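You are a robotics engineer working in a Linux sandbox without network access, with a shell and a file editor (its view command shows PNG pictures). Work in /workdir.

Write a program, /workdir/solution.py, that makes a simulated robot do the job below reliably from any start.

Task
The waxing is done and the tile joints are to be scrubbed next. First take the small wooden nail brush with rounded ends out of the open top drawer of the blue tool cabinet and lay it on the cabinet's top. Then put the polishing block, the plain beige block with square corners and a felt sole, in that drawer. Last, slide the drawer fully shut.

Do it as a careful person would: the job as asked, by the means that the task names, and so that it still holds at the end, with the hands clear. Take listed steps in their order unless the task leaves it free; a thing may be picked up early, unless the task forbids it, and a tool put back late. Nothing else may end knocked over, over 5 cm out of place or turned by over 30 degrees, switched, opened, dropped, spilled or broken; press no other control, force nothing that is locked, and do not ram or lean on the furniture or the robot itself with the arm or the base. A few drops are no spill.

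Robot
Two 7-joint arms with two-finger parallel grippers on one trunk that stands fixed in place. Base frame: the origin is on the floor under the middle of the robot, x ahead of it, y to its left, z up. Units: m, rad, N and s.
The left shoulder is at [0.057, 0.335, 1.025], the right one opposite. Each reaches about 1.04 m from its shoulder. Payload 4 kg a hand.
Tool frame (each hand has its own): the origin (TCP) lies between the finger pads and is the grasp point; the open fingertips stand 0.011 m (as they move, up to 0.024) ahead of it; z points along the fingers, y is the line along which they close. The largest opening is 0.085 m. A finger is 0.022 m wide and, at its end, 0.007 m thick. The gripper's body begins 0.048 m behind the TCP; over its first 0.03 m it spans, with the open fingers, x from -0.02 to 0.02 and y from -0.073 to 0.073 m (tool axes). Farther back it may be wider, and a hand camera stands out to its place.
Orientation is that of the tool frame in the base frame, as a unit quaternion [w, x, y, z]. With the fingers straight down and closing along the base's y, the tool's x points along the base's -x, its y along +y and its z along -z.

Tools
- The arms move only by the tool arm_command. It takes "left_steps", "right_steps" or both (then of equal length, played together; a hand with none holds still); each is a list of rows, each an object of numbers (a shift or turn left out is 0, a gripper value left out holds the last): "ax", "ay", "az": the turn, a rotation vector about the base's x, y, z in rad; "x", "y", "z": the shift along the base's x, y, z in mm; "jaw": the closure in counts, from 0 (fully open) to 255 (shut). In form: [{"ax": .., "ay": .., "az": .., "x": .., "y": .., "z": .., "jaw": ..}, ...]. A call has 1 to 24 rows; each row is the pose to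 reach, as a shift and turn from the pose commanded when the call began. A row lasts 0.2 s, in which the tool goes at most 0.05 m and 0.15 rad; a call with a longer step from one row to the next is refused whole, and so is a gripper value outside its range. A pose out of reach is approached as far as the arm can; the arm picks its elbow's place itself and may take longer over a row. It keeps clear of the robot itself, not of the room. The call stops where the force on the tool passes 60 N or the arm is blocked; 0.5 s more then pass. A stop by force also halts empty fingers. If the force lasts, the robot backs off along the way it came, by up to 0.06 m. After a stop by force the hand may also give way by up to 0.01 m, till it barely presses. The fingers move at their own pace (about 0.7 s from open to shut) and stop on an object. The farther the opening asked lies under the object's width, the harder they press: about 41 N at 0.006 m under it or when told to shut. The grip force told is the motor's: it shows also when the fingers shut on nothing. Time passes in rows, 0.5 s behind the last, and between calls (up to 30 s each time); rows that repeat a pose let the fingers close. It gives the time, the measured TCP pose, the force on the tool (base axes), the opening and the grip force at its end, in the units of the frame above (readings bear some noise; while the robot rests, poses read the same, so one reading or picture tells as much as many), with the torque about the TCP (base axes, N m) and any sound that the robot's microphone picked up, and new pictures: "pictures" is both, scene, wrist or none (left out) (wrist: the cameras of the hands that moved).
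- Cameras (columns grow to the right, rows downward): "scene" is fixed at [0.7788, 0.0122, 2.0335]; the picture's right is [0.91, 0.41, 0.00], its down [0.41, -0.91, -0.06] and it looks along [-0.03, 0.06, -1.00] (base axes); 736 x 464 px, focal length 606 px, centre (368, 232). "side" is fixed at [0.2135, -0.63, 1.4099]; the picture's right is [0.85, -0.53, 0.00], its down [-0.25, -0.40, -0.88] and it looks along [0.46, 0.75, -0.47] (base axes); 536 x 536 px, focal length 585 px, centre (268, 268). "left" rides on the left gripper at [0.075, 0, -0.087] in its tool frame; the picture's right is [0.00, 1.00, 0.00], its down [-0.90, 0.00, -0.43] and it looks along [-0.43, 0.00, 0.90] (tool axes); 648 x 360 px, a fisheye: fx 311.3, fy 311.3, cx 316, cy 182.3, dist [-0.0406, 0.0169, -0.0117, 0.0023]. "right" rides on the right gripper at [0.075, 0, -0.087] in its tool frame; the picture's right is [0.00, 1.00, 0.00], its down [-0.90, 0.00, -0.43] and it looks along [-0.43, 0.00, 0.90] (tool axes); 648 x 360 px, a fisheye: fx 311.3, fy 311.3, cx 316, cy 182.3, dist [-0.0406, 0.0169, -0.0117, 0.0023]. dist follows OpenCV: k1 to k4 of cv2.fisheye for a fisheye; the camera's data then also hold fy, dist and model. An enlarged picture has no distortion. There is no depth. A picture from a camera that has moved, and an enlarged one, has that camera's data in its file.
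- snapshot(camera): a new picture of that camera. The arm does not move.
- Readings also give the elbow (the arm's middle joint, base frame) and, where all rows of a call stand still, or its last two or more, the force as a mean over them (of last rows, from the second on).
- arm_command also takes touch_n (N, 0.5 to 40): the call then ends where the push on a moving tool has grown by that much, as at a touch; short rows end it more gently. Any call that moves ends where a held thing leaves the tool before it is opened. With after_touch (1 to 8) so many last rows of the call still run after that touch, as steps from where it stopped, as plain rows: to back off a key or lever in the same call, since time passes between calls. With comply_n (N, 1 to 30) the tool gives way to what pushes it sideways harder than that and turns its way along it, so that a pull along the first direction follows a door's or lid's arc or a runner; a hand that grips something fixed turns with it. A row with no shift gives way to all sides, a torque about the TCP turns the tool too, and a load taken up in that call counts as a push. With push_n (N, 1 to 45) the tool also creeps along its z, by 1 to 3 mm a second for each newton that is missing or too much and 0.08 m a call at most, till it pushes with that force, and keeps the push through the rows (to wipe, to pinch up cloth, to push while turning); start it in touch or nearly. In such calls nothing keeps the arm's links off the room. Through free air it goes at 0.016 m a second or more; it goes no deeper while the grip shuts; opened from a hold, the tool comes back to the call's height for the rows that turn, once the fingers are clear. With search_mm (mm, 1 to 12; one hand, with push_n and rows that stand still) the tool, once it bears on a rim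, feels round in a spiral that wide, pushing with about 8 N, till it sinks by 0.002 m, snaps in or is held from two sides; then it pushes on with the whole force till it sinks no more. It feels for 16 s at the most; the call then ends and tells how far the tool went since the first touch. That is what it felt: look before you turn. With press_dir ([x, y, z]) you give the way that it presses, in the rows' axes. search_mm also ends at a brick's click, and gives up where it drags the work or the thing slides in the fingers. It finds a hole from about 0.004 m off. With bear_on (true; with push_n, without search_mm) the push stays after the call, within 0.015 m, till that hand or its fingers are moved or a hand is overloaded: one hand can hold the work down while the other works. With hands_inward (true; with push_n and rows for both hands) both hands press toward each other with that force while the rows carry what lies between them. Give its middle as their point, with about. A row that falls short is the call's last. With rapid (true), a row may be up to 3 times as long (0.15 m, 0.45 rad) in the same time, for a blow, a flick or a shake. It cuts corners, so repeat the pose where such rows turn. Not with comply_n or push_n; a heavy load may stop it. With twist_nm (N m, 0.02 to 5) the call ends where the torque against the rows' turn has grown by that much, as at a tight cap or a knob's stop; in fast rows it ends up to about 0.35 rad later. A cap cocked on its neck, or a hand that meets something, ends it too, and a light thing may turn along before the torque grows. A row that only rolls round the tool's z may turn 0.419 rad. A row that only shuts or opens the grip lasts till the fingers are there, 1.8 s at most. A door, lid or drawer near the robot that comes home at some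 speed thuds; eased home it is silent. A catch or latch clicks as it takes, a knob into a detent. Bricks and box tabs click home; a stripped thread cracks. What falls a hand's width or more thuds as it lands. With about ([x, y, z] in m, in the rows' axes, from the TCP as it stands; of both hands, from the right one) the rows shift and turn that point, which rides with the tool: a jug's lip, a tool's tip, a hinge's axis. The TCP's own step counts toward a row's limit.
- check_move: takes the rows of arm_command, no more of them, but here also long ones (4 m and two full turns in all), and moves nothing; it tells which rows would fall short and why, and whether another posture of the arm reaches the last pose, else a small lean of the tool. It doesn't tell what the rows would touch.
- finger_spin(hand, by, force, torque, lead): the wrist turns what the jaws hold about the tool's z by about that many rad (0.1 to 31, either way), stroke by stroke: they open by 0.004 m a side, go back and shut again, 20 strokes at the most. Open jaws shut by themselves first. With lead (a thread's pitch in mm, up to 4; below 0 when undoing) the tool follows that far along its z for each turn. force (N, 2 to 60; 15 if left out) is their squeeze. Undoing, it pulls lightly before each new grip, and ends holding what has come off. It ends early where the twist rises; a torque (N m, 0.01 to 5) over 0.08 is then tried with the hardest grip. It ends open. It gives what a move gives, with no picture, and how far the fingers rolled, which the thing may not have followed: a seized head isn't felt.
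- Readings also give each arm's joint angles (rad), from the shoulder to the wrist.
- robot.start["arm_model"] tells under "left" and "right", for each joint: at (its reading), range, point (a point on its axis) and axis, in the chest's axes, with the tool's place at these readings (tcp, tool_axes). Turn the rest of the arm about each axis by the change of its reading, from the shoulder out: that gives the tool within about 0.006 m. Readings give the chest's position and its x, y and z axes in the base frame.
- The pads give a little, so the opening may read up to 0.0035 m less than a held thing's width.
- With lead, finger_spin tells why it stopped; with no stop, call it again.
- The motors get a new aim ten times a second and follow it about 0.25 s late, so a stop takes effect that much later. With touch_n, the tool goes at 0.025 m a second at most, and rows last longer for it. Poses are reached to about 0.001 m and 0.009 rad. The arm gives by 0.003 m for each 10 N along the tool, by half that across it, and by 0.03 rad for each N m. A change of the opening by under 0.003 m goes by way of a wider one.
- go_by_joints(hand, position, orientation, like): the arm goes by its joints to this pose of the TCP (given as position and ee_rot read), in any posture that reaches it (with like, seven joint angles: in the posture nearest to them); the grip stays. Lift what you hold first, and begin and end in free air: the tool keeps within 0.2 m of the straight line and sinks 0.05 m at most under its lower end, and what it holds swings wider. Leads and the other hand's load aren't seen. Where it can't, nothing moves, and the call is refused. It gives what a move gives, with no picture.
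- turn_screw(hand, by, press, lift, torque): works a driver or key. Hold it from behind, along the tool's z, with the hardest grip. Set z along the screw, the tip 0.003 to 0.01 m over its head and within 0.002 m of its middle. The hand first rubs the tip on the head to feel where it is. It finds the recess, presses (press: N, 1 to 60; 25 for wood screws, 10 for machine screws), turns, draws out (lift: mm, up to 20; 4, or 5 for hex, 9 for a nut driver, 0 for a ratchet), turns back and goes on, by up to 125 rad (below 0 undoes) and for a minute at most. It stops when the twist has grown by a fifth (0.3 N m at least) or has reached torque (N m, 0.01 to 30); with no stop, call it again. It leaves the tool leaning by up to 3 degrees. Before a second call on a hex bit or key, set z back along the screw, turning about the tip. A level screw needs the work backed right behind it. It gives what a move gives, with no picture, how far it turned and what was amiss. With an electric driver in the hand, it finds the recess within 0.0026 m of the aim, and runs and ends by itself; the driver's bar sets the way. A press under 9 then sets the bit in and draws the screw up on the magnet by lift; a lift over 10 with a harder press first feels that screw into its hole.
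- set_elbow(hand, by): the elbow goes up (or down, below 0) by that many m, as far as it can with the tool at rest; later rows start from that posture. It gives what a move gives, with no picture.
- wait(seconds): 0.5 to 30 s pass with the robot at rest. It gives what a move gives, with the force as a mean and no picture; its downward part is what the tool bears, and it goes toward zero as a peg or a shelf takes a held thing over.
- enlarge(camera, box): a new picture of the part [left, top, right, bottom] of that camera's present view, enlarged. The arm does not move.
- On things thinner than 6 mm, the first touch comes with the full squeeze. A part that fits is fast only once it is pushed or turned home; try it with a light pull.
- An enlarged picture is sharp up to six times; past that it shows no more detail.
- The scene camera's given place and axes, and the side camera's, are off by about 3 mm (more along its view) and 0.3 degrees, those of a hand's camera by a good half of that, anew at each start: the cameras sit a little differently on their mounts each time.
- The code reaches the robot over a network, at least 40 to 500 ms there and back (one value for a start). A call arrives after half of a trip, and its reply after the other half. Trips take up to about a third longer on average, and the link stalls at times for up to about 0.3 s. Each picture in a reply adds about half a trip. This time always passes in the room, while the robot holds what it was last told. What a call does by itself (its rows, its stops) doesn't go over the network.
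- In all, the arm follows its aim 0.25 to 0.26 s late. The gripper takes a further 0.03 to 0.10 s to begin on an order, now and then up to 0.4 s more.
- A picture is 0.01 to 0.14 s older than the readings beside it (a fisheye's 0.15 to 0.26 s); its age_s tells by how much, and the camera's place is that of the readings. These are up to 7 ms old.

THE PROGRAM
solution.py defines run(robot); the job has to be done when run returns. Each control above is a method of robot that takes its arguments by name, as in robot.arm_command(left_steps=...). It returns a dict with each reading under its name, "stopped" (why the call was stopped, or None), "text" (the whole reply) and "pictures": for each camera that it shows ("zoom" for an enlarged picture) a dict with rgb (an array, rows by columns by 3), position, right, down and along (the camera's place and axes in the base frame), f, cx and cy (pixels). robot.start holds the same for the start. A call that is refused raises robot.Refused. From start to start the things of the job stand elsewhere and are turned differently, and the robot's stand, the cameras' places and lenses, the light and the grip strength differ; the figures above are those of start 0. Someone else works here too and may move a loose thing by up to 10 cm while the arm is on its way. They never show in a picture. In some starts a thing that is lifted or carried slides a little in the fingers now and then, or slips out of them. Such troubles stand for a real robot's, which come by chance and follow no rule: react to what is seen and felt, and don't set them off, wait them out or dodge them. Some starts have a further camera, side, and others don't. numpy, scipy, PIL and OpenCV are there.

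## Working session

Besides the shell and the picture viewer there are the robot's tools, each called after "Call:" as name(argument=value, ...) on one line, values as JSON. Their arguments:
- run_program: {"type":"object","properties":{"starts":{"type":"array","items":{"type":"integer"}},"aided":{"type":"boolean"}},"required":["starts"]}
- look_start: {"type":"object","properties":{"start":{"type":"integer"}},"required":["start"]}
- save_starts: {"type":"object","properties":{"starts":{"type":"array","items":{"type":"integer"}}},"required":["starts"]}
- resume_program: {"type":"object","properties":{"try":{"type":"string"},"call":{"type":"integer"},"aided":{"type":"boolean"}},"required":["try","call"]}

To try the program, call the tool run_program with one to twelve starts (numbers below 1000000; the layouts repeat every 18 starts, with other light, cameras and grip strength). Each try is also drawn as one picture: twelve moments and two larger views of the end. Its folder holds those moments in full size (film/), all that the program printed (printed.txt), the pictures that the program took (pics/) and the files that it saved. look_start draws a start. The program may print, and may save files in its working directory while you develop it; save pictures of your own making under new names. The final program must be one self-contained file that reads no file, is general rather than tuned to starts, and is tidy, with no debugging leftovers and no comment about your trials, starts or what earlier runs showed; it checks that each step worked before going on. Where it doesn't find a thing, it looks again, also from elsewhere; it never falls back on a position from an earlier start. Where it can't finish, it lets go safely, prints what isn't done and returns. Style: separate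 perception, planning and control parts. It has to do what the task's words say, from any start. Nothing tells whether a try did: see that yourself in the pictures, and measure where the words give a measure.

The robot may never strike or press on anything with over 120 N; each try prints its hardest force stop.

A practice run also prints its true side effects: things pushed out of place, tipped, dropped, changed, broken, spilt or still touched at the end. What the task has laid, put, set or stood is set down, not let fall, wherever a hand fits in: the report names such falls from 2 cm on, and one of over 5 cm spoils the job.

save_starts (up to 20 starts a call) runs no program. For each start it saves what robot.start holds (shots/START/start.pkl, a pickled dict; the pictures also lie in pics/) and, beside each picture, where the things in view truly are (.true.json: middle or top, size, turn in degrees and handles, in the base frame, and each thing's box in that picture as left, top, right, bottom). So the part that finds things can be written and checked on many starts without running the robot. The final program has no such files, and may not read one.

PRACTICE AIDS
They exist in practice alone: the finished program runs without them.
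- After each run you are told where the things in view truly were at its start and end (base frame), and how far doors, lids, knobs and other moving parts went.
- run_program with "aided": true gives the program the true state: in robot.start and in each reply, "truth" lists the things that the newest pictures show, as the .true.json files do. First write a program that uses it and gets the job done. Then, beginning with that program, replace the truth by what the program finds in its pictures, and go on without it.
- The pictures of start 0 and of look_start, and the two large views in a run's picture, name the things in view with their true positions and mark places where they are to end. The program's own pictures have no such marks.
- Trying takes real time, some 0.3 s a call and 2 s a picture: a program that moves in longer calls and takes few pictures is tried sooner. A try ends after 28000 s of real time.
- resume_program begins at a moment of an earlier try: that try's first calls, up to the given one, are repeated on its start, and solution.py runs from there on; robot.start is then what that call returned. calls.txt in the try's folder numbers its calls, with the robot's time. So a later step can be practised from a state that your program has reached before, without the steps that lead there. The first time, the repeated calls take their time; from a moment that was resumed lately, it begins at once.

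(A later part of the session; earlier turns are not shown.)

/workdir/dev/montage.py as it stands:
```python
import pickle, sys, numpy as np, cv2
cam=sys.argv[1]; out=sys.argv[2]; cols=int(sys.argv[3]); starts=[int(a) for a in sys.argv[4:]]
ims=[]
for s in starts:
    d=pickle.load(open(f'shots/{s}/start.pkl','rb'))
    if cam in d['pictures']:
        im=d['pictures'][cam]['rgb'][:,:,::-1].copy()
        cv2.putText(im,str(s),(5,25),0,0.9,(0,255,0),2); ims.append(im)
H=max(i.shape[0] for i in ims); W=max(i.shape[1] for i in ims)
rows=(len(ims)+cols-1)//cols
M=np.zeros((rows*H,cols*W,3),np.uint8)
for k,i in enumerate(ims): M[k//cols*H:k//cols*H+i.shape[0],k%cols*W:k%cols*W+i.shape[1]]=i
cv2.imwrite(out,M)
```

View /workdir/dev/m0.png

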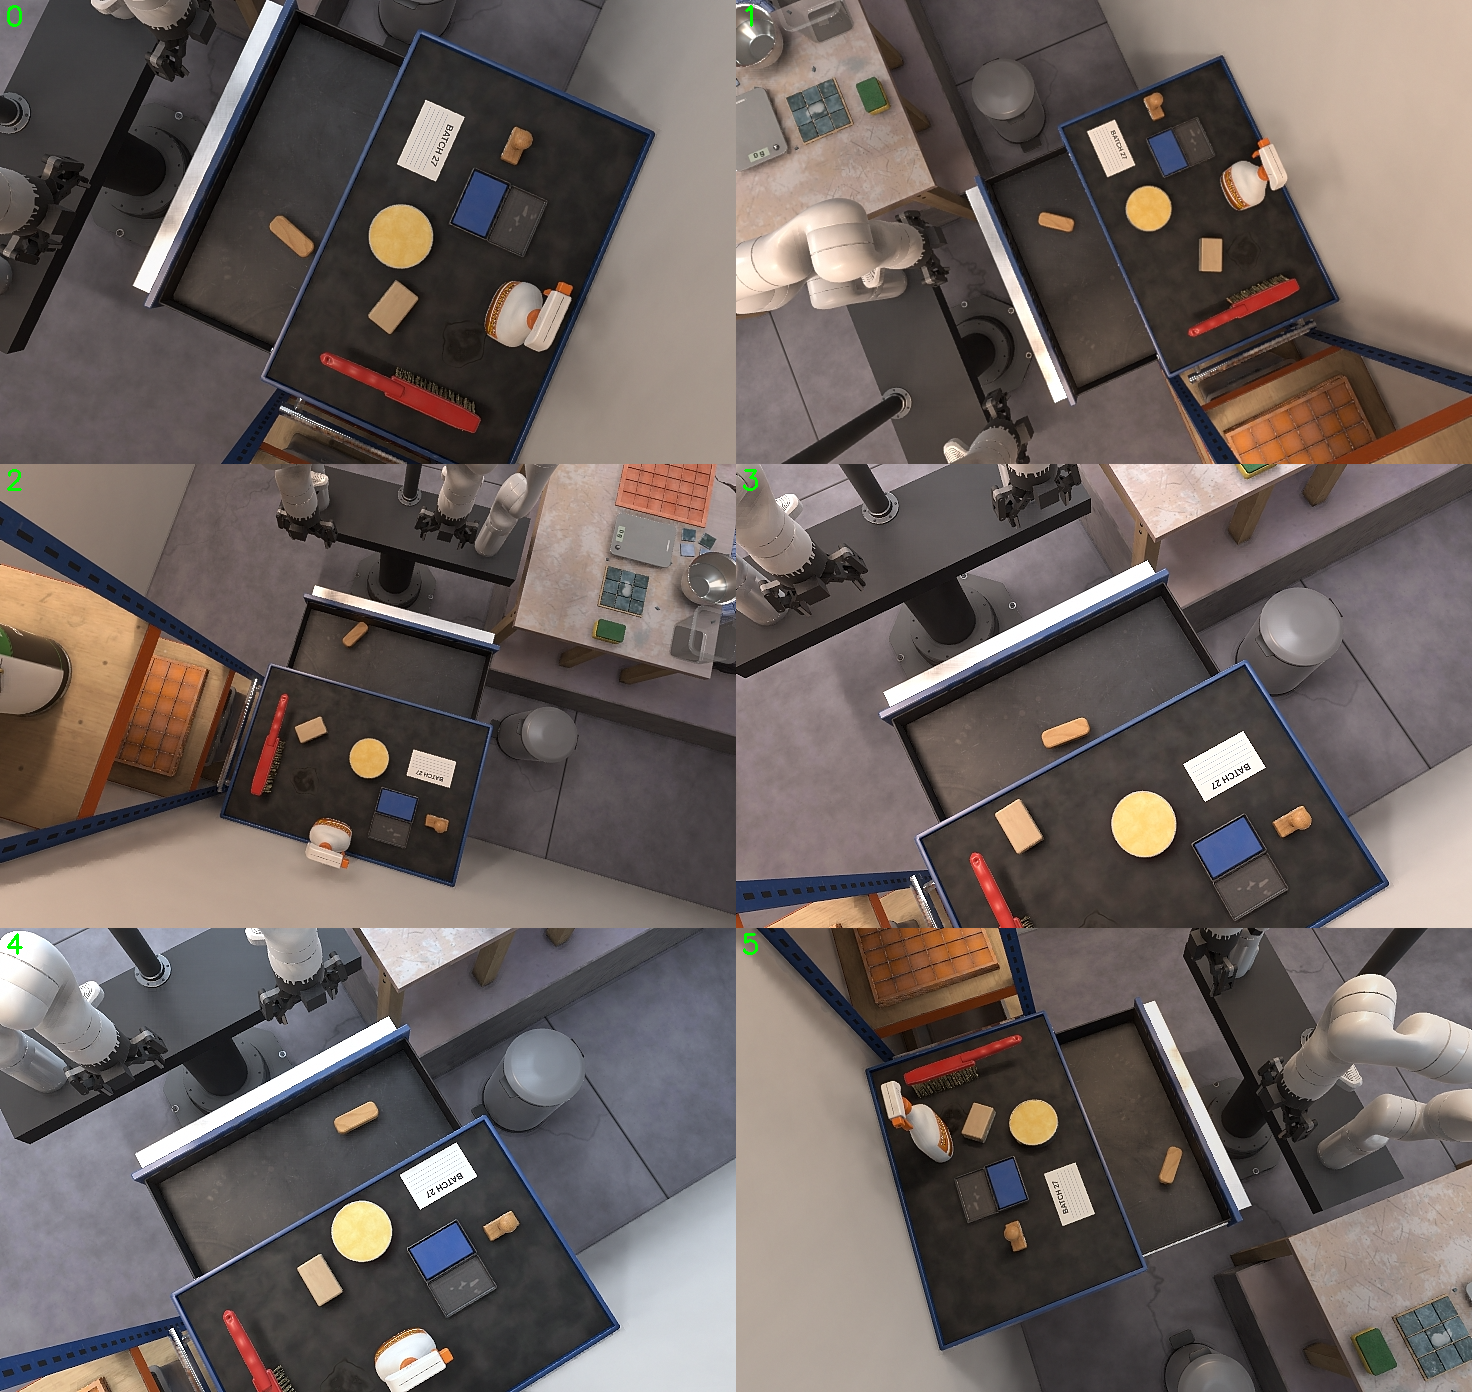

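View /workdir/dev/m1.png

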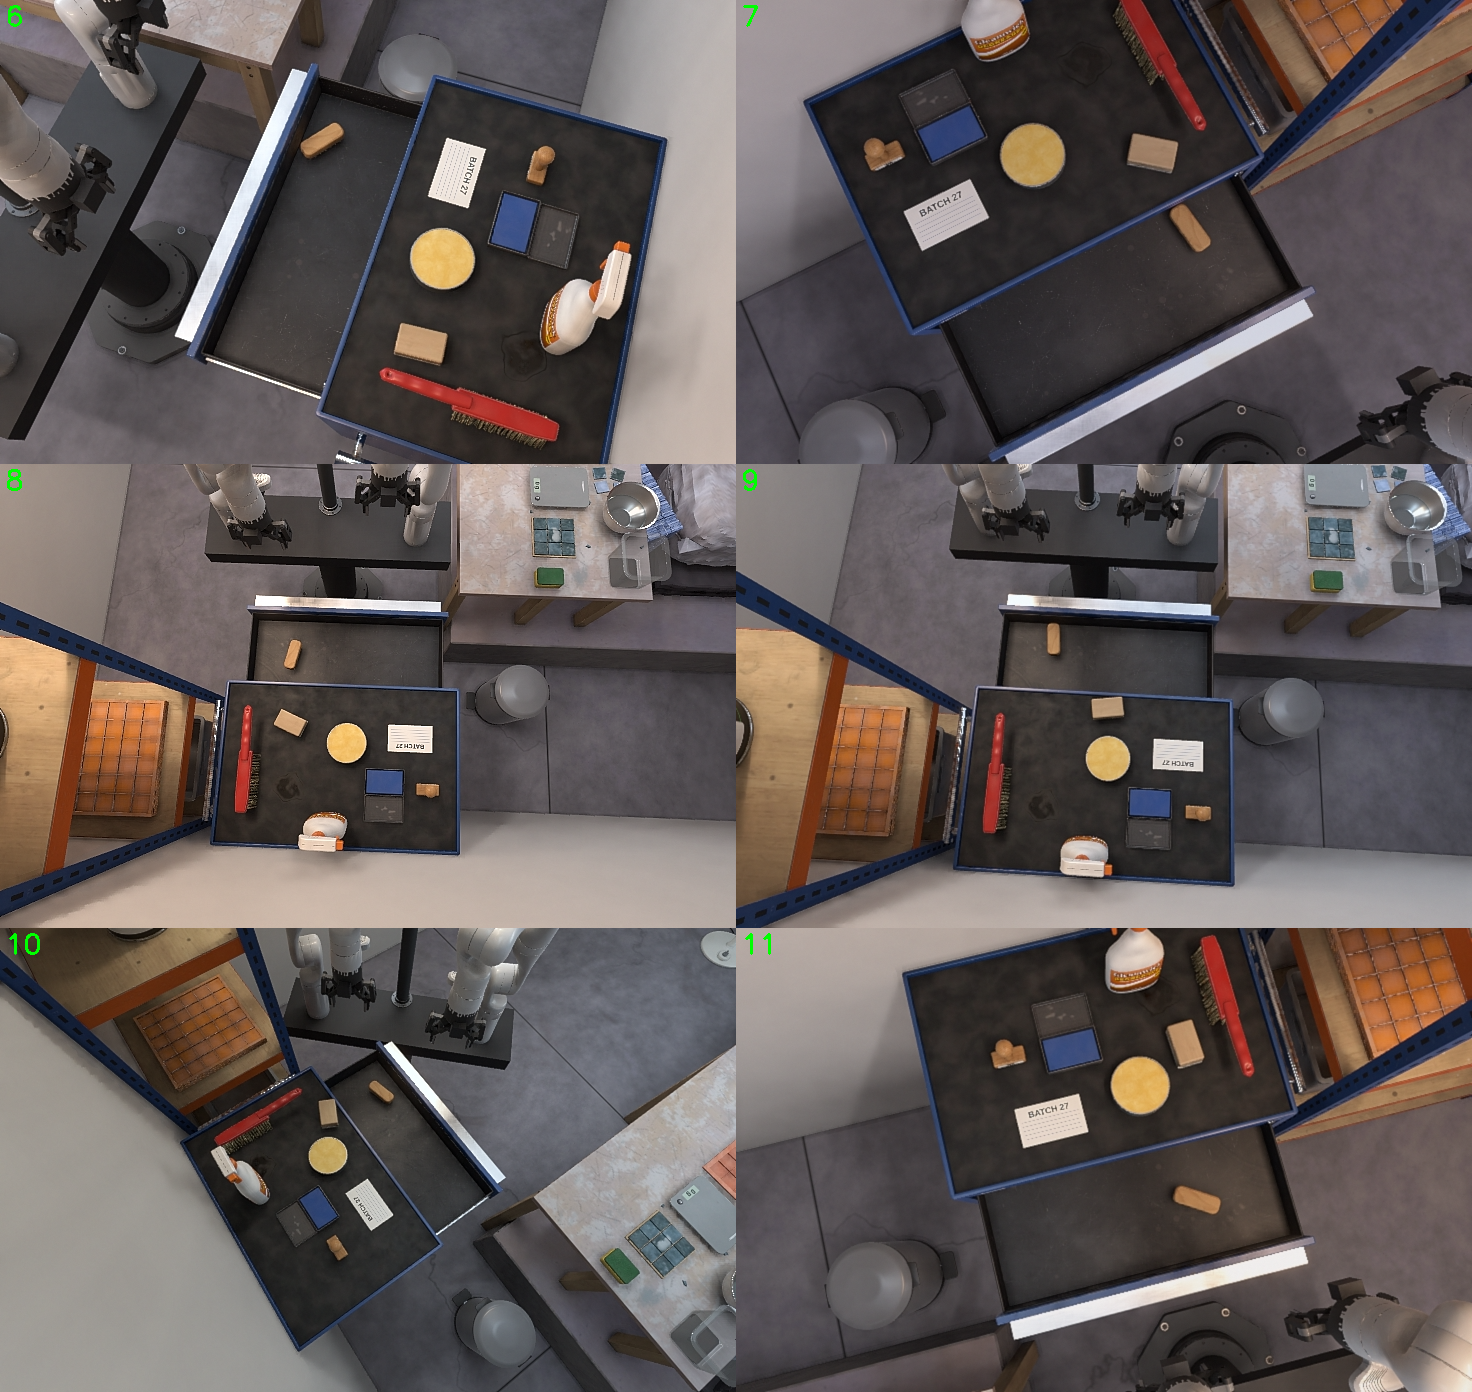

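View /workdir/dev/m2.png

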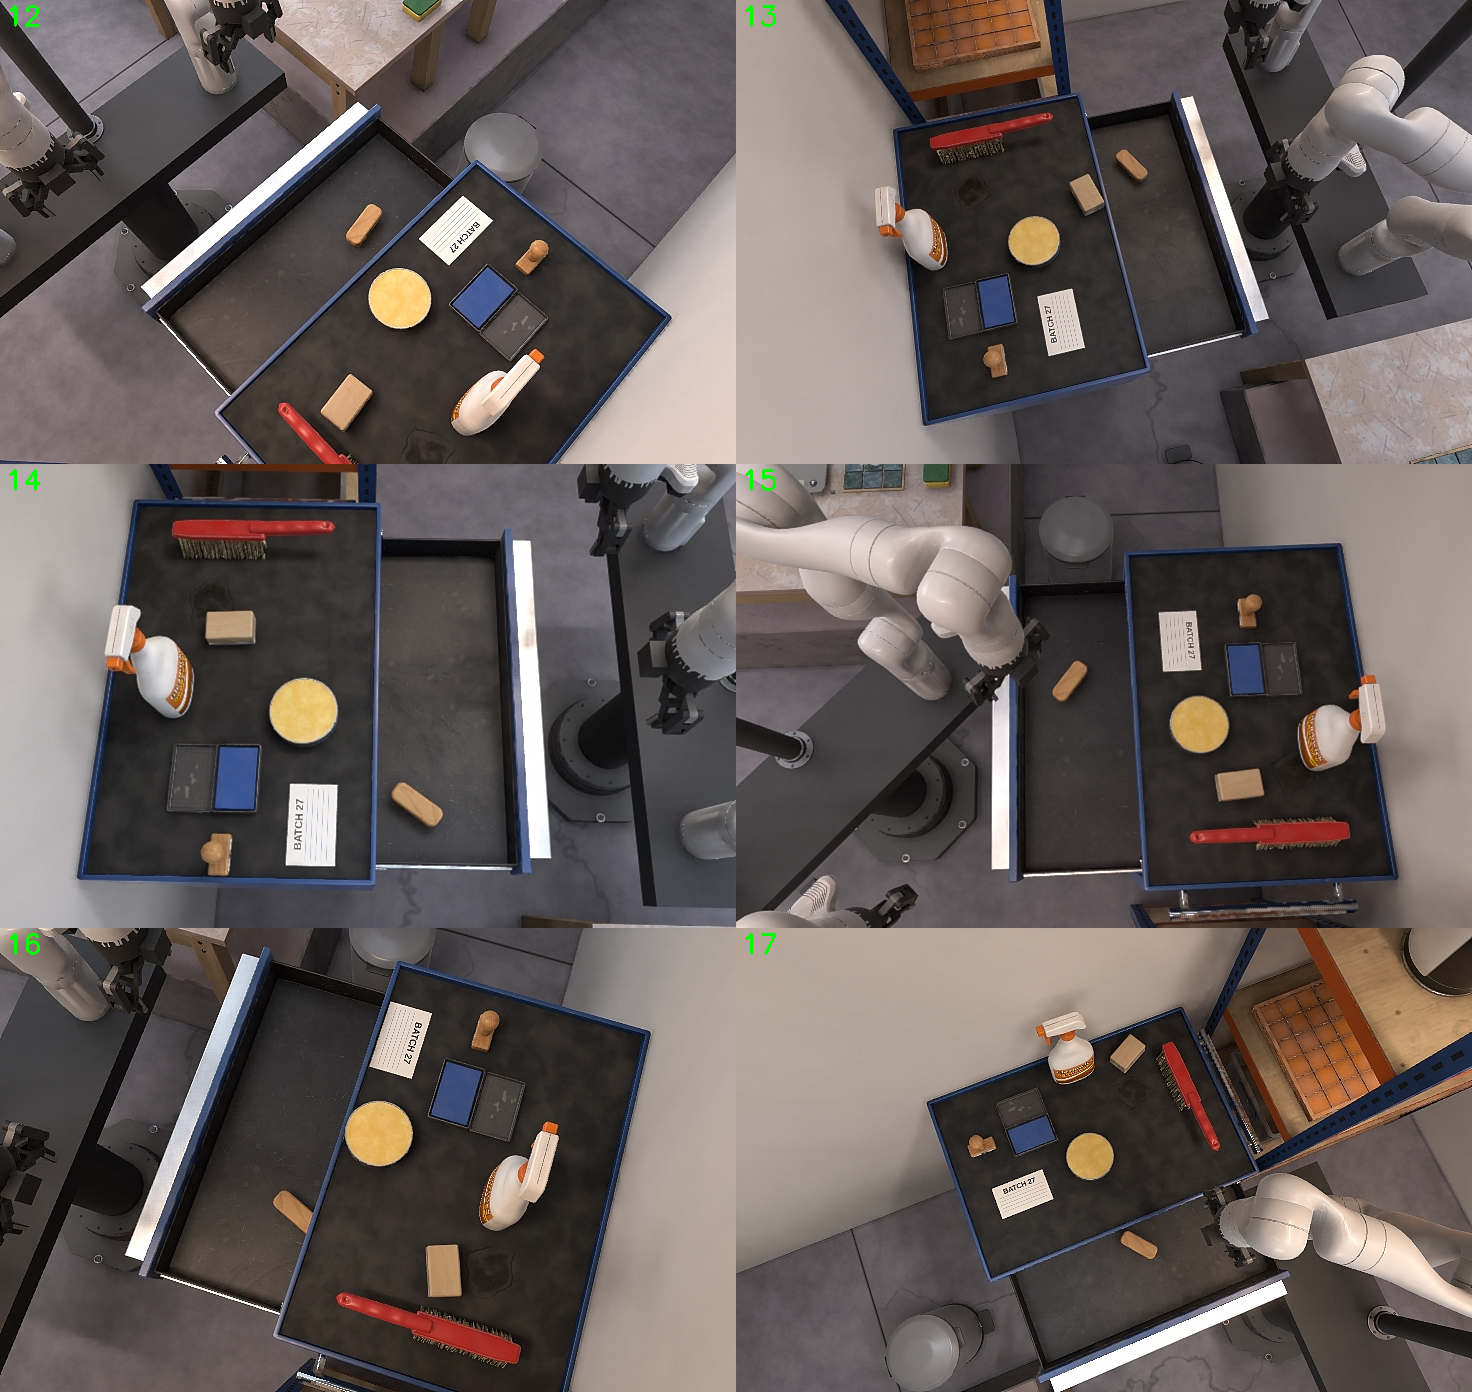

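```bash
cd /workdir; python3 dev/montage.py side dev/m0.png 3 0 3 7 10 15 17; python3 dev/montage.py right dev/m1.png 2 1 7 10 15 16 17;  python3 dev/montage.py left dev/m2.png 2 1 7 10 15 16 17
```

```text
(no output)
```

View /workdir/dev/m0.png

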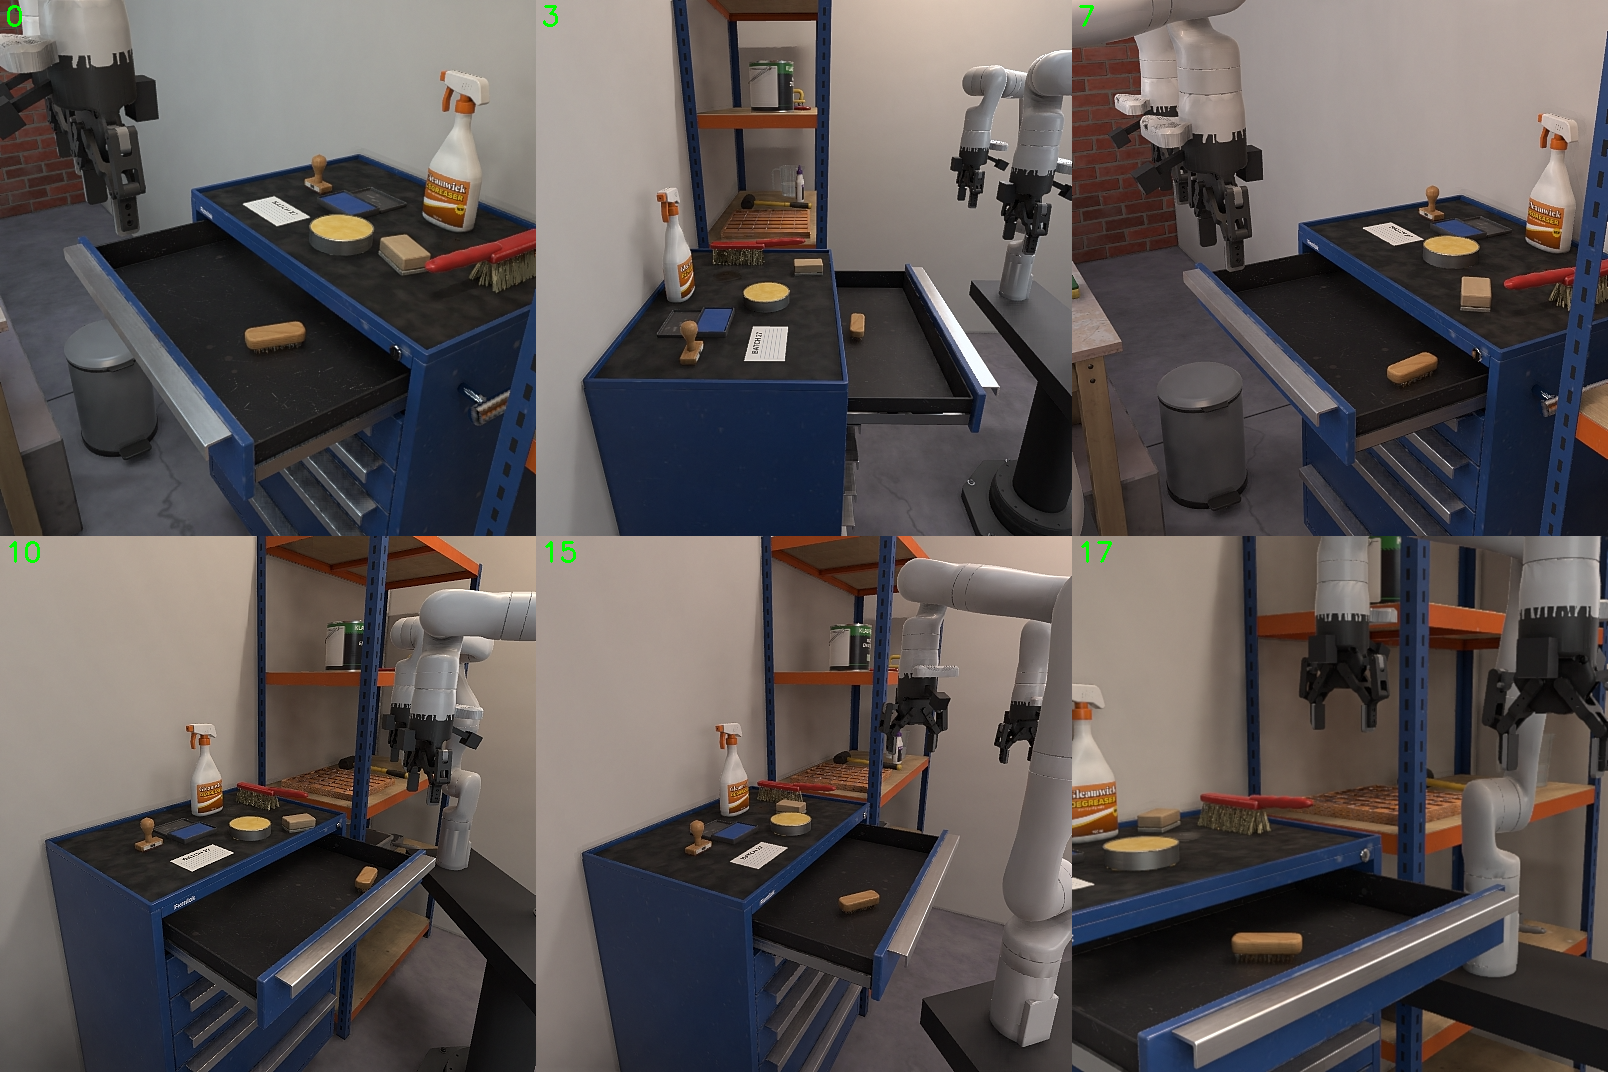

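View /workdir/dev/m1.png

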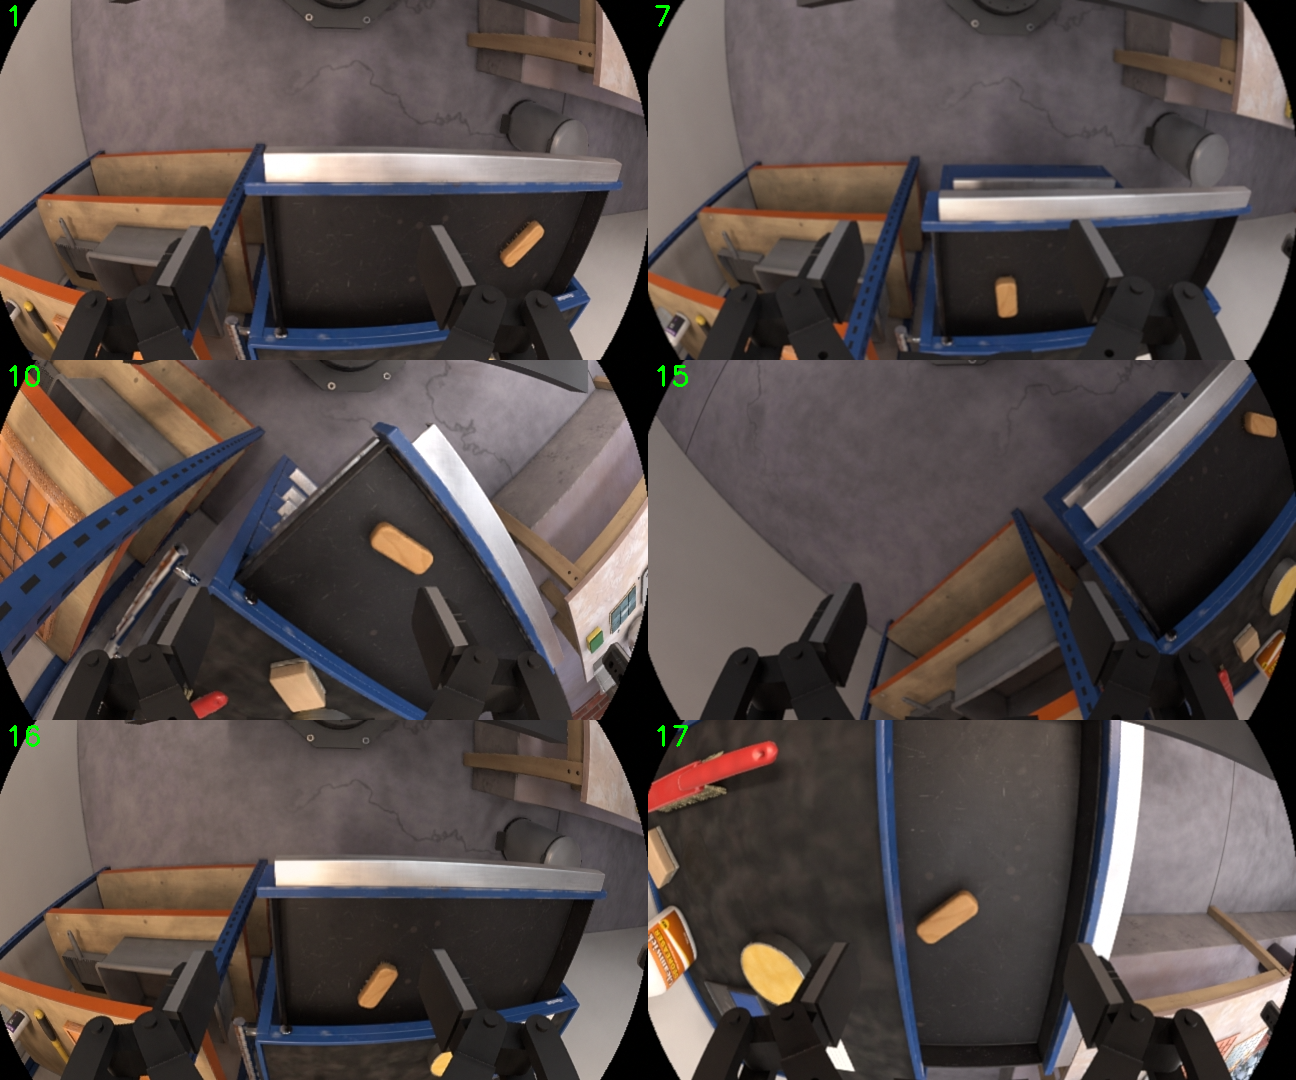

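Call:
save_starts(starts=[18,19,20,21,22,23,24,25,26,27,28,29,30,31,32,33,34,35])

```text
shots/18: start.pkl, pics/000_scene.true.json, pics/000_right.true.json, pics/000_left.true.json, pics/000_side.true.json
shots/19: start.pkl, pics/000_scene.true.json, pics/000_right.true.json, pics/000_left.true.json, pics/000_side.true.json
shots/20: start.pkl, pics/000_scene.true.json, pics/000_right.true.json, pics/000_left.true.json, pics/000_side.true.json
shots/21: start.pkl, pics/000_scene.true.json, pics/000_right.true.json, pics/000_left.true.json, pics/000_side.true.json
shots/22: start.pkl, pics/000_scene.true.json, pics/000_right.true.json, pics/000_left.true.json, pics/000_side.true.json
shots/23: start.pkl, pics/000_scene.true.json, pics/000_right.true.json, pics/000_left.true.json, pics/000_side.true.json
shots/24: start.pkl, pics/000_scene.true.json, pics/000_right.true.json, pics/000_left.true.json, pics/000_side.true.json
shots/25: start.pkl, pics/000_scene.true.json, pics/000_right.true.json, pics/000_left.true.json, pics/000_side.true.json
shots/26: start.pkl, pics/000_scene.true.json, pics/000_right.true.json, pics/000_left.true.json, pics/000_side.true.json
shots/27: start.pkl, pics/000_scene.true.json, pics/000_right.true.json, pics/000_left.true.json, pics/000_side.true.json
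shots/28: start.pkl, pics/000_scene.true.json, pics/000_right.true.json, pics/000_left.true.json, pics/000_side.true.json
shots/29: start.pkl, pics/000_scene.true.json, pics/000_right.true.json, pics/000_left.true.json, pics/000_side.true.json
shots/30: start.pkl, pics/000_scene.true.json, pics/000_right.true.json, pics/000_left.true.json, pics/000_side.true.json
shots/31: start.pkl, pics/000_scene.true.json, pics/000_right.true.json, pics/000_left.true.json, pics/000_side.true.json
shots/32: start.pkl, pics/000_scene.true.json, pics/000_right.true.json, pics/000_left.true.json, pics/000_side.true.json
shots/33: start.pkl, pics/000_scene.true.json, pics/000_right.true.json, pics/000_left.true.json, pics/000_side.true.json
shots/34: start.pkl, pics/000_scene.true.json, pics/000_right.true.json, pics/000_left.true.json, pics/000_side.true.json
shots/35: start.pkl, pics/000_scene.true.json, pics/000_right.true.json, pics/000_left.true.json, pics/000_side.true.json
```

```bash
cd /workdir; cat > dev/common.py <<'E'
import pickle, json, glob, numpy as np, cv2
def load(s):
    d=pickle.load(open(f'/workdir/shots/{s}/start.pkl','rb'))
    T={}
    for f in glob.glob(f'/workdir/shots/{s}/pics/*.true.json'):
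        for t in json.load(open(f))['things']: T[t['name']]=t
    return d,T
def cab(T):
    c=np.array(T['cabinet top']['top']); a=np.radians(T['cabinet top']['yaw']+90)
    u=np.array([np.cos(a),np.sin(a),0]); v=np.array([-np.sin(a),np.cos(a),0])
    return c,u,v,a
E
cat > dev/ov2.py <<'E'
import sys; sys.path.insert(0,'/workdir/dev')
from common import *
for s in sorted([int(a) for a in sys.argv[1:]], key=lambda s:(s%18,s)):
    d,T=load(s); c,u,v,a=cab(T)
    def rel(n):
        if n not in T: return '   none'
        p=np.array(T[n]['centre'])-c
        return f"({p@u:6.3f},{p@v:6.3f}) yaw {(T[n]['yaw']-np.degrees(a)+90)%180-90:5.0f}"
    p=d['pictures']['scene']
    print(s%18,s,c[:2],round(np.degrees(a)),'brush',rel('nail brush'),'block',rel('felt polishing block'),T['top cabinet drawer']['now'],list(d['pictures'])[3:],p['position'],p['f'],p['rgb'].shape)
E
python3 dev/ov2.py $(seq 0 35)
```

```text
0 0 [0.918 0.1  ] 0 brush (-0.293,-0.092) yaw   -17 block (-0.070,-0.131) yaw    75 0.25 ['side'] [0.7788 0.0122 2.0335] 606.3 (464, 736, 3)
0 18 [0.918 0.1  ] 0 brush (-0.293,-0.092) yaw   -17 block (-0.070,-0.131) yaw    75 0.25 ['side'] [0.9183 0.0598 2.0334] 541.9 (464, 736, 3)
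1 1 [0.918 0.15 ] 0 brush (-0.333, 0.129) yaw   -38 block (-0.015,-0.110) yaw    64 0.25 ['side'] [0.6523 0.1227 2.0429] 433.8 (464, 736, 3)
1 19 [0.918 0.15 ] 0 brush (-0.333, 0.129) yaw   -38 block (-0.015,-0.110) yaw    64 0.25 ['side'] [0.859  0.3909 2.0155] 347.8 (464, 736, 3)
2 2 [0.968 0.1  ] 0 brush (-0.407,-0.130) yaw   -29 block (-0.074,-0.161) yaw   -51 0.25 ['side'] [0.8955 0.1113 2.0668] 379.1 (464, 736, 3)
2 20 [0.968 0.1  ] 0 brush (-0.407,-0.130) yaw   -29 block (-0.074,-0.161) yaw   -51 0.25 ['side'] [0.8605 0.0983 2.0714] 522.3 (464, 736, 3)
3 3 [0.968 0.15 ] 0 brush (-0.285,-0.019) yaw    82 block (-0.157,-0.170) yaw     4 0.25 ['side'] [0.9284 0.0833 2.044 ] 602.8 (464, 736, 3)
3 21 [0.968 0.15 ] 0 brush (-0.285,-0.019) yaw    82 block (-0.157,-0.170) yaw     4 0.25 ['side'] [0.7657 0.4432 2.0111] 578.2 (464, 736, 3)
4 4 [0.918 0.1  ] 0 brush (-0.370, 0.131) yaw    87 block (-0.115,-0.089) yaw     2 0.25 ['side'] [0.83   0.0924 2.0559] 580.2 (464, 736, 3)
4 22 [0.918 0.1  ] 0 brush (-0.370, 0.131) yaw    87 block (-0.115,-0.089) yaw     2 0.25 ['side'] [0.8577 0.4213 1.9984] 379.1 (464, 736, 3)
5 5 [0.918 0.1  ] 0 brush (-0.387, 0.126) yaw    49 block ( 0.011,-0.107) yaw    52 0.25 ['side'] [0.7964 0.4487 2.0021] 470.2 (464, 736, 3)
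5 23 [0.918 0.1  ] 0 brush (-0.387, 0.126) yaw    49 block ( 0.011,-0.107) yaw    52 0.25 ['side'] [0.7901 0.1117 2.0656] 469.5 (464, 736, 3)
6 6 [0.968 0.1  ] 0 brush (-0.411, 0.178) yaw    54 block (-0.101,-0.179) yaw     4 0.25 ['side'] [ 0.8455 -0.2755  2.0008] 616.4 (464, 736, 3)
6 24 [0.968 0.1  ] 0 brush (-0.411, 0.178) yaw    54 block (-0.101,-0.179) yaw     4 0.25 ['side'] [0.976  0.2157 2.0454] 381.5 (464, 736, 3)
7 7 [0.968 0.1  ] 0 brush (-0.274,-0.181) yaw     8 block (-0.136,-0.166) yaw    51 0.25 ['side'] [0.6092 0.1372 2.0536] 637.4 (464, 736, 3)
7 25 [0.968 0.1  ] 0 brush (-0.274,-0.181) yaw     8 block (-0.136,-0.166) yaw    51 0.25 ['side'] [ 0.9632 -0.28    2.1402] 505.2 (464, 736, 3)
8 8 [0.918 0.1  ] 0 brush (-0.338,-0.172) yaw   -12 block (-0.110,-0.142) yaw    67 0.25 ['side'] [0.8986 0.1818 2.0375] 371.8 (464, 736, 3)
8 26 [0.918 0.1  ] 0 brush (-0.338,-0.172) yaw   -12 block (-0.110,-0.142) yaw    67 0.25 ['side'] [ 0.8136 -0.1273  2.0209] 609.4 (464, 736, 3)
9 9 [0.918 0.1  ] 0 brush (-0.401,-0.157) yaw     5 block (-0.186, 0.012) yaw   -82 0.25 ['side'] [0.9293 0.1146 2.0487] 419.8 (464, 736, 3)
9 27 [0.918 0.1  ] 0 brush (-0.401,-0.157) yaw     5 block (-0.186, 0.012) yaw   -82 0.25 ['side'] [ 0.8017 -0.4276  2.3139] 637.4 (464, 736, 3)
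10 10 [ 0.861 -0.154] -45 brush (-0.389,-0.175) yaw   -77 block (-0.181,-0.163) yaw    64 0.25 ['side'] [1.0678 0.064  1.9851] 367.1 (464, 736, 3)
10 28 [ 0.861 -0.154] -45 brush (-0.389,-0.175) yaw   -77 block (-0.181,-0.163) yaw    64 0.25 ['side'] [1.0634 0.065  1.987 ] 362.3 (464, 736, 3)
11 11 [0.918 0.15 ] 0 brush (-0.342,-0.123) yaw    58 block (-0.048,-0.162) yaw     3 0.25 ['side'] [0.5703 0.2276 2.0352] 567.2 (464, 736, 3)
11 29 [0.918 0.15 ] 0 brush (-0.342,-0.123) yaw    58 block (-0.048,-0.162) yaw     3 0.25 ['side'] [0.9644 0.0145 2.0143] 591.0 (464, 736, 3)
12 12 [0.968 0.15 ] 0 brush (-0.316, 0.110) yaw   -80 block (-0.080,-0.171) yaw   -84 0.25 ['side'] [ 0.9921 -0.0799  2.0064] 594.8 (464, 736, 3)
12 30 [0.968 0.15 ] 0 brush (-0.316, 0.110) yaw   -80 block (-0.080,-0.171) yaw   -84 0.25 ['side'] [0.8363 0.1021 2.0551] 547.6 (464, 736, 3)
13 13 [0.918 0.15 ] 0 brush (-0.320,-0.160) yaw   -61 block (-0.186,-0.064) yaw   -75 0.25 ['side'] [0.7908 0.5149 1.9709] 477.2 (464, 736, 3)
13 31 [0.918 0.15 ] 0 brush (-0.320,-0.160) yaw   -61 block (-0.186,-0.064) yaw   -75 0.25 ['side'] [0.7109 0.4436 1.9973] 637.4 (464, 736, 3)
14 14 [0.918 0.1  ] 0 brush (-0.300, 0.202) yaw   -35 block ( 0.026,-0.081) yaw     3 0.25 ['side'] [0.6969 0.4529 1.9858] 637.4 (464, 736, 3)
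14 32 [0.918 0.1  ] 0 brush (-0.300, 0.202) yaw   -35 block ( 0.026,-0.081) yaw     3 0.25 ['side'] [0.7716 0.375  2.0193] 408.9 (464, 736, 3)
15 15 [0.649 0.72 ] 45 brush (-0.357, 0.087) yaw    52 block (-0.042,-0.159) yaw     5 0.25 ['side'] [0.6243 0.3249 2.0409] 566.1 (464, 736, 3)
15 33 [0.649 0.72 ] 45 brush (-0.357, 0.087) yaw    52 block (-0.042,-0.159) yaw     5 0.25 ['side'] [0.5754 0.549  2.057 ] 541.8 (464, 736, 3)
16 16 [0.918 0.15 ] 0 brush (-0.268,-0.133) yaw   -23 block (-0.003,-0.162) yaw   -70 0.25 ['side'] [ 0.8182 -0.0946  2.0039] 637.4 (464, 736, 3)
16 34 [0.918 0.15 ] 0 brush (-0.268,-0.133) yaw   -23 block (-0.003,-0.162) yaw   -70 0.25 ['side'] [0.9042 0.0493 2.0351] 524.9 (464, 736, 3)
17 17 [ 0.5   -0.718] 270 brush (-0.280,-0.015) yaw    39 block ( 0.160,-0.161) yaw   -62 0.25 ['side'] [ 0.569  -0.4608  2.0791] 474.9 (464, 736, 3)
17 35 [ 0.5   -0.718] 270 brush (-0.280,-0.015) yaw    39 block ( 0.160,-0.161) yaw   -62 0.25 ['side'] [ 0.5757 -0.3876  2.0642] 473.6 (464, 736, 3)
```

```bash
cd /workdir
python3 - <<'E'
import sys; sys.path.insert(0,'/workdir/dev')
from common import *
for s in range(36):
    d,T=load(s); p=d['pictures']['side']; print(s,p['position'],p['along'],p['f'],p['rgb'].shape, d['pictures']['left']['f'],d['pictures']['left']['rgb'].shape)
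E
```

```text
0 [ 0.2135 -0.63    1.4099] [ 0.4632  0.7482 -0.475 ] 584.8 (536, 536, 3) 311.3 (360, 648, 3)
1 [0.8252 1.1034 1.2653] [-0.0432 -0.9746 -0.2199] 418.1 (536, 536, 3) 311.3 (360, 648, 3)
2 [0.5974 1.0133 1.4678] [ 0.2094 -0.8995 -0.3835] 408.8 (536, 536, 3) 311.3 (360, 648, 3)
3 [0.8021 1.0734 1.4216] [ 0.0163 -0.9252 -0.379 ] 418.3 (536, 536, 3) 311.3 (360, 648, 3)
4 [0.6403 1.3674 1.505 ] [ 0.085  -0.9391 -0.3331] 579.4 (536, 536, 3) 311.3 (360, 648, 3)
5 [0.4971 1.0457 1.3114] [ 0.2556 -0.9308 -0.2614] 391.4 (536, 536, 3) 311.3 (360, 648, 3)
6 [0.6035 1.0661 1.3205] [ 0.1769 -0.9437 -0.2795] 377.9 (536, 536, 3) 311.3 (360, 648, 3)
7 [ 0.0529 -0.9595  1.5007] [ 0.4533  0.8044 -0.3841] 736.3 (536, 536, 3) 311.3 (360, 648, 3)
8 [ 0.3702 -0.7711  1.3643] [ 0.2402  0.8847 -0.3995] 651.2 (536, 536, 3) 311.3 (360, 648, 3)
9 [ 0.1719 -0.7285  1.2747] [ 0.4333  0.8514 -0.2956] 658.3 (536, 536, 3) 311.3 (360, 648, 3)
10 [0.7736 0.8992 1.3623] [-0.062  -0.9515 -0.3013] 407.7 (536, 536, 3) 311.3 (360, 648, 3)
11 [0.0054 0.7426 1.3605] [ 0.6158 -0.7173 -0.3261] 710.9 (536, 536, 3) 311.3 (360, 648, 3)
12 [0.3738 0.9868 1.4137] [ 0.4626 -0.8106 -0.3591] 448.7 (536, 536, 3) 311.3 (360, 648, 3)
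13 [ 0.5776 -0.7671  1.3497] [ 0.0536  0.9281 -0.3685] 586.6 (536, 536, 3) 311.3 (360, 648, 3)
14 [ 0.1626 -0.6647  1.3063] [ 0.4866  0.8018 -0.347 ] 614.2 (536, 536, 3) 311.3 (360, 648, 3)
15 [-0.3941  0.8839  1.3564] [ 0.911  -0.2795 -0.3034] 404.3 (536, 536, 3) 311.3 (360, 648, 3)
16 [0.8034 1.1033 1.2288] [ 0.0097 -0.9845 -0.1753] 434.7 (536, 536, 3) 311.3 (360, 648, 3)
17 [1.1525 0.2647 1.2251] [-0.7493 -0.643  -0.1582] 736.3 (536, 536, 3) 311.3 (360, 648, 3)
18 [0.1079 0.8102 1.3367] [ 0.5077 -0.8101 -0.2932] 699.6 (536, 536, 3) 311.3 (360, 648, 3)
19 [0.5877 1.4398 1.3816] [ 0.1465 -0.9597 -0.24  ] 596.4 (536, 536, 3) 311.3 (360, 648, 3)
20 [0.7341 1.0496 1.4064] [ 0.0742 -0.9355 -0.3456] 407.9 (536, 536, 3) 311.3 (360, 648, 3)
21 [0.8311 1.1135 1.2707] [ 0.0061 -0.9759 -0.2181] 419.0 (536, 536, 3) 311.3 (360, 648, 3)
22 [ 0.3037 -0.7174  1.4499] [ 0.2837  0.8242 -0.4902] 637.3 (536, 536, 3) 311.3 (360, 648, 3)
23 [0.8323 1.4059 1.385 ] [-0.0684 -0.9679 -0.2417] 592.8 (536, 536, 3) 311.3 (360, 648, 3)
24 [0.9473 1.0028 1.4725] [-0.179  -0.8699 -0.4597] 422.8 (536, 536, 3) 311.3 (360, 648, 3)
25 [0.0434 0.7513 1.3185] [ 0.6238 -0.7314 -0.2758] 736.3 (536, 536, 3) 311.3 (360, 648, 3)
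26 [-0.0573 -0.8291  1.6021] [ 0.5501  0.685  -0.4776] 736.3 (536, 536, 3) 311.3 (360, 648, 3)
27 [0.843  1.0088 1.4748] [-0.0849 -0.883  -0.4616] 443.8 (536, 536, 3) 311.3 (360, 648, 3)
28 [1.1771 1.1307 1.5273] [-0.2986 -0.8934 -0.3355] 595.3 (536, 536, 3) 311.3 (360, 648, 3)
29 [0.1228 1.2524 1.5022] [ 0.4795 -0.8141 -0.3276] 577.7 (536, 536, 3) 311.3 (360, 648, 3)
30 [0.608  1.0918 1.3191] [ 0.2124 -0.9408 -0.2641] 395.7 (536, 536, 3) 311.3 (360, 648, 3)
31 [0.7935 1.0402 1.4599] [-0.0163 -0.8976 -0.4405] 435.1 (536, 536, 3) 311.3 (360, 648, 3)
32 [0.8382 1.018  1.4207] [-0.0932 -0.9108 -0.4022] 415.5 (536, 536, 3) 311.3 (360, 648, 3)
33 [-0.257   1.1184  1.3817] [ 0.8034 -0.5024 -0.3195] 402.1 (536, 536, 3) 311.3 (360, 648, 3)
34 [-0.057   0.7226  1.2496] [ 0.7004 -0.6781 -0.2229] 736.3 (536, 536, 3) 311.3 (360, 648, 3)
35 [1.5664 0.2783 1.3591] [-0.7788 -0.5923 -0.2066] 568.2 (536, 536, 3) 311.3 (360, 648, 3)
```

```bash
cd /workdir; cat > solution.py <<'E'
import numpy as np, pickle
from scipy.spatial.transform import Rotation as Rot
def run(robot):
    st=robot.start
    P={h:np.array(st[h+'_position']) for h in('left','right')}
    R={h:Rot.from_quat(np.roll(st[h+'_ee_rot'],-1)) for h in('left','right')}
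    def down(y): return Rot.from_euler('z',y)*Rot.from_quat([0,1,0,0])
    def move(h,p,r,jaw=None):
        d=np.array(p)-P[h]; rv=(r*R[h].inv()).as_rotvec()
        n=int(max(1,np.ceil(np.linalg.norm(d)/0.045),np.ceil(np.linalg.norm(rv)/0.14)))
        rows=[dict(zip(('x','y','z','ax','ay','az'),map(float,[*(d*1000*k/n),*(rv*k/n)]))) for k in range(1,n+1)]
        if jaw is not None:
            for w in rows: w['jaw']=jaw
        out=robot.arm_command(**{h+'_steps':rows}); P[h]=np.array(p); R[h]=r
        return out
    move('right',[0.3,-0.35,1.25],down(0))
    cam=st['pictures']['side']; a=cam['along']; ya=np.arctan2(a[1],a[0])
    p=cam['position']+0.72*np.array([np.cos(ya),np.sin(ya),0]); p[2]=1.13
    shots=[]
    def shot(out,tag):
        z=robot.enlarge(camera='side',box=[128,0,408,280])
        shots.append((tag,out['left_position'],out['left_ee_rot'],out['left_opening'],out['left_joint angles'],z['pictures']['zoom']))
        print(tag,out['text'][:1500])
    for dy in (0,45,90,135,180):
        out=move('left',p,down(ya-np.pi/2+np.radians(dy))); shot(out,f'y{dy}')
        if dy==90:
            for j in (60,100,140,255,0):
                out=move('left',p,R['left'],j); shot(out,f'j{j}')
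    print(robot.check_move(left_steps=[{'x':300,'z':-100},{'x':800}]))
    pickle.dump(shots,open('grip.pkl','wb'))
E
```

```text
(no output)
```

Call:
run_program(starts=[25])

```text
start 25: the program ran to its end; ended at 23 s after 22 calls; force stops 0; side effects: none; picture: runs/003_start25/film.png
truly, at the start (base frame, m): nail brush middle [0.694, -0.081, 0.869], turned -172.0 degrees; cabinet top top [0.968, 0.1, 0.96], turned -90.0 degrees; felt polishing block middle [0.832, -0.066, 0.976], turned 51.0 degrees; top cabinet drawer inside top [0.709, 0.1, 0.852], turned -90.0 degrees; top cabinet drawer middle [0.619, 0.1, 0.872], slid to 0.25 (shut 0.0, open 0.375)
truly, at the end (base frame, m): nail brush middle [0.694, -0.081, 0.869], turned -172.0 degrees; cabinet top top [0.968, 0.1, 0.96], turned -90.0 degrees; felt polishing block middle [0.832, -0.066, 0.976], turned 51.0 degrees; top cabinet drawer inside top [0.709, 0.1, 0.852], turned -90.0 degrees; top cabinet drawer middle [0.619, 0.1, 0.872], slid to 0.25 (shut 0.0, open 0.375)
truly, parts that move: top cabinet drawer slides from 0 (shut) to 375 (open) mm: 250 at the start, 250 to 250 on the way, 250 at the end
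2689, 0.42, 1.3819]
right_position: [0.3004, -0.3505, 1.247]
right_ee_rot: [0.0, 0.0, 1.0, 0.0]
right_force: [0.0, 1.0, -0.1]
right_mean force: [-0.18, 0.0, -0.03]
right_wrist_torque: [0.0, -0.01, 0.02]
right_opening: 0.0853
right_grip_force: 0.1
right_joint angles: [-0.3, -0.12, -0.166, 1.318, -0.021, 1.943, -3.014]
right_elbow: [0.008, -0.3197, 1.4404]
left joints allow a turn about the tool's z of: [1.571, -5.411]
chest position: [0.0001, -0.0001, 1.0246]
chest axes: [[1.0, 0.0, 0.0], [0.0, 1.0, 0.0], [0.0, 0.0, 1.0]]
y135 time_s: 20.4
left_position: [0.465, 0.1818, 1.1403]
left_ee_rot: [0.001, -0.593, 0.805, 0.0]
left_force: [0.3, 0.2, 0.7]
left_wrist_torque: [-0.03, 0.05, 0.01]
left_opening: 0.0847
left_grip_force: 0.1
left_joint angles: [-0.305, 0.487, -1.169, 1.197, 0.454, 1.721, 1.127]
left_elbow: [0.2408, 0.3935, 1.3994]
right_position: [0.3004, -0.3506, 1.2469]
right_ee_rot: [0.0, 0.0, 1.0, 0.0]
right_force: [0.7, 0.1, -0.6]
right_wrist_torque: [0.02, 0.03, 0.01]
right_opening: 0.0853
right_grip_force: 0.1
right_joint angles: [-0.3, -0.12, -0.166, 1.318, -0.021, 1.943, -3.014]
right_elbow: [0.008, -0.3197, 1.4404]
left joints allow a turn about the tool's z of: [2.269, -4.538]
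chest position: [0.0001, -0.0001, 1.0246]
chest axes: [[1.0, -0.0001, 0.0], [0.0001, 1.0, 0.0], [0.0, 0.0, 1.0]]
y180 time_s: 22.7
left_position: [0.4652, 0.1819, 1.14]
left_ee_rot: [0.001, 0.856, -0.517, -0.003]
left_force: [0.3, -0.2, 0.3]
left_wrist_torque: [0.01, -0.01, 0.01]
left_opening: 0.0847
left_grip_force: 0.2
left_joint angles: [-0.225, 0.426, -0.965, 1.192, 0.346, 1.695, 0.433]
left_elbow: [0.2234, 0.3752, 1.409]
right_position: [0.3004, -0.3505, 1.247]
right_ee_rot: [0.0, 0.0, 1.0, 0.0]
right_force: [-0.9, -0.3, 0.2]
right_wrist_torque: [-0.01, -0.02, -0.01]
right_opening: 0.0853
right_grip_force: 0.0
right_joint angles: [-0.3, -0.12, -0.166, 1.318, -0.021, 1.943, -3.014]
right_elbow: [0.008, -0.3197, 1.4404]
left joints allow a turn about the tool's z of: [3.142, -3.84]
chest position: [0.0001, -0.0001, 1.0246]
chest axes: [[1.0, 0.0, 0.0], [0.0, 1.0, 0.0], [0.0, 0.0, 1.0]]
{'stopped': None, 'text': 'left hand would fall short: row 1, 2 (row 1: joint 4, 6 at its end (1 is at the shoulder); short by 0.078 m and 0.0 rad; no clear posture reaches the last pose from here)', 'left hand would fall short': 'row 1, 2 (row 1: joint 4, 6 at its end (1 is at the shoulder); short by 0.078 m and 0.0 rad; no clear posture reaches the last pose from here)', 'pictures': {}}
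```

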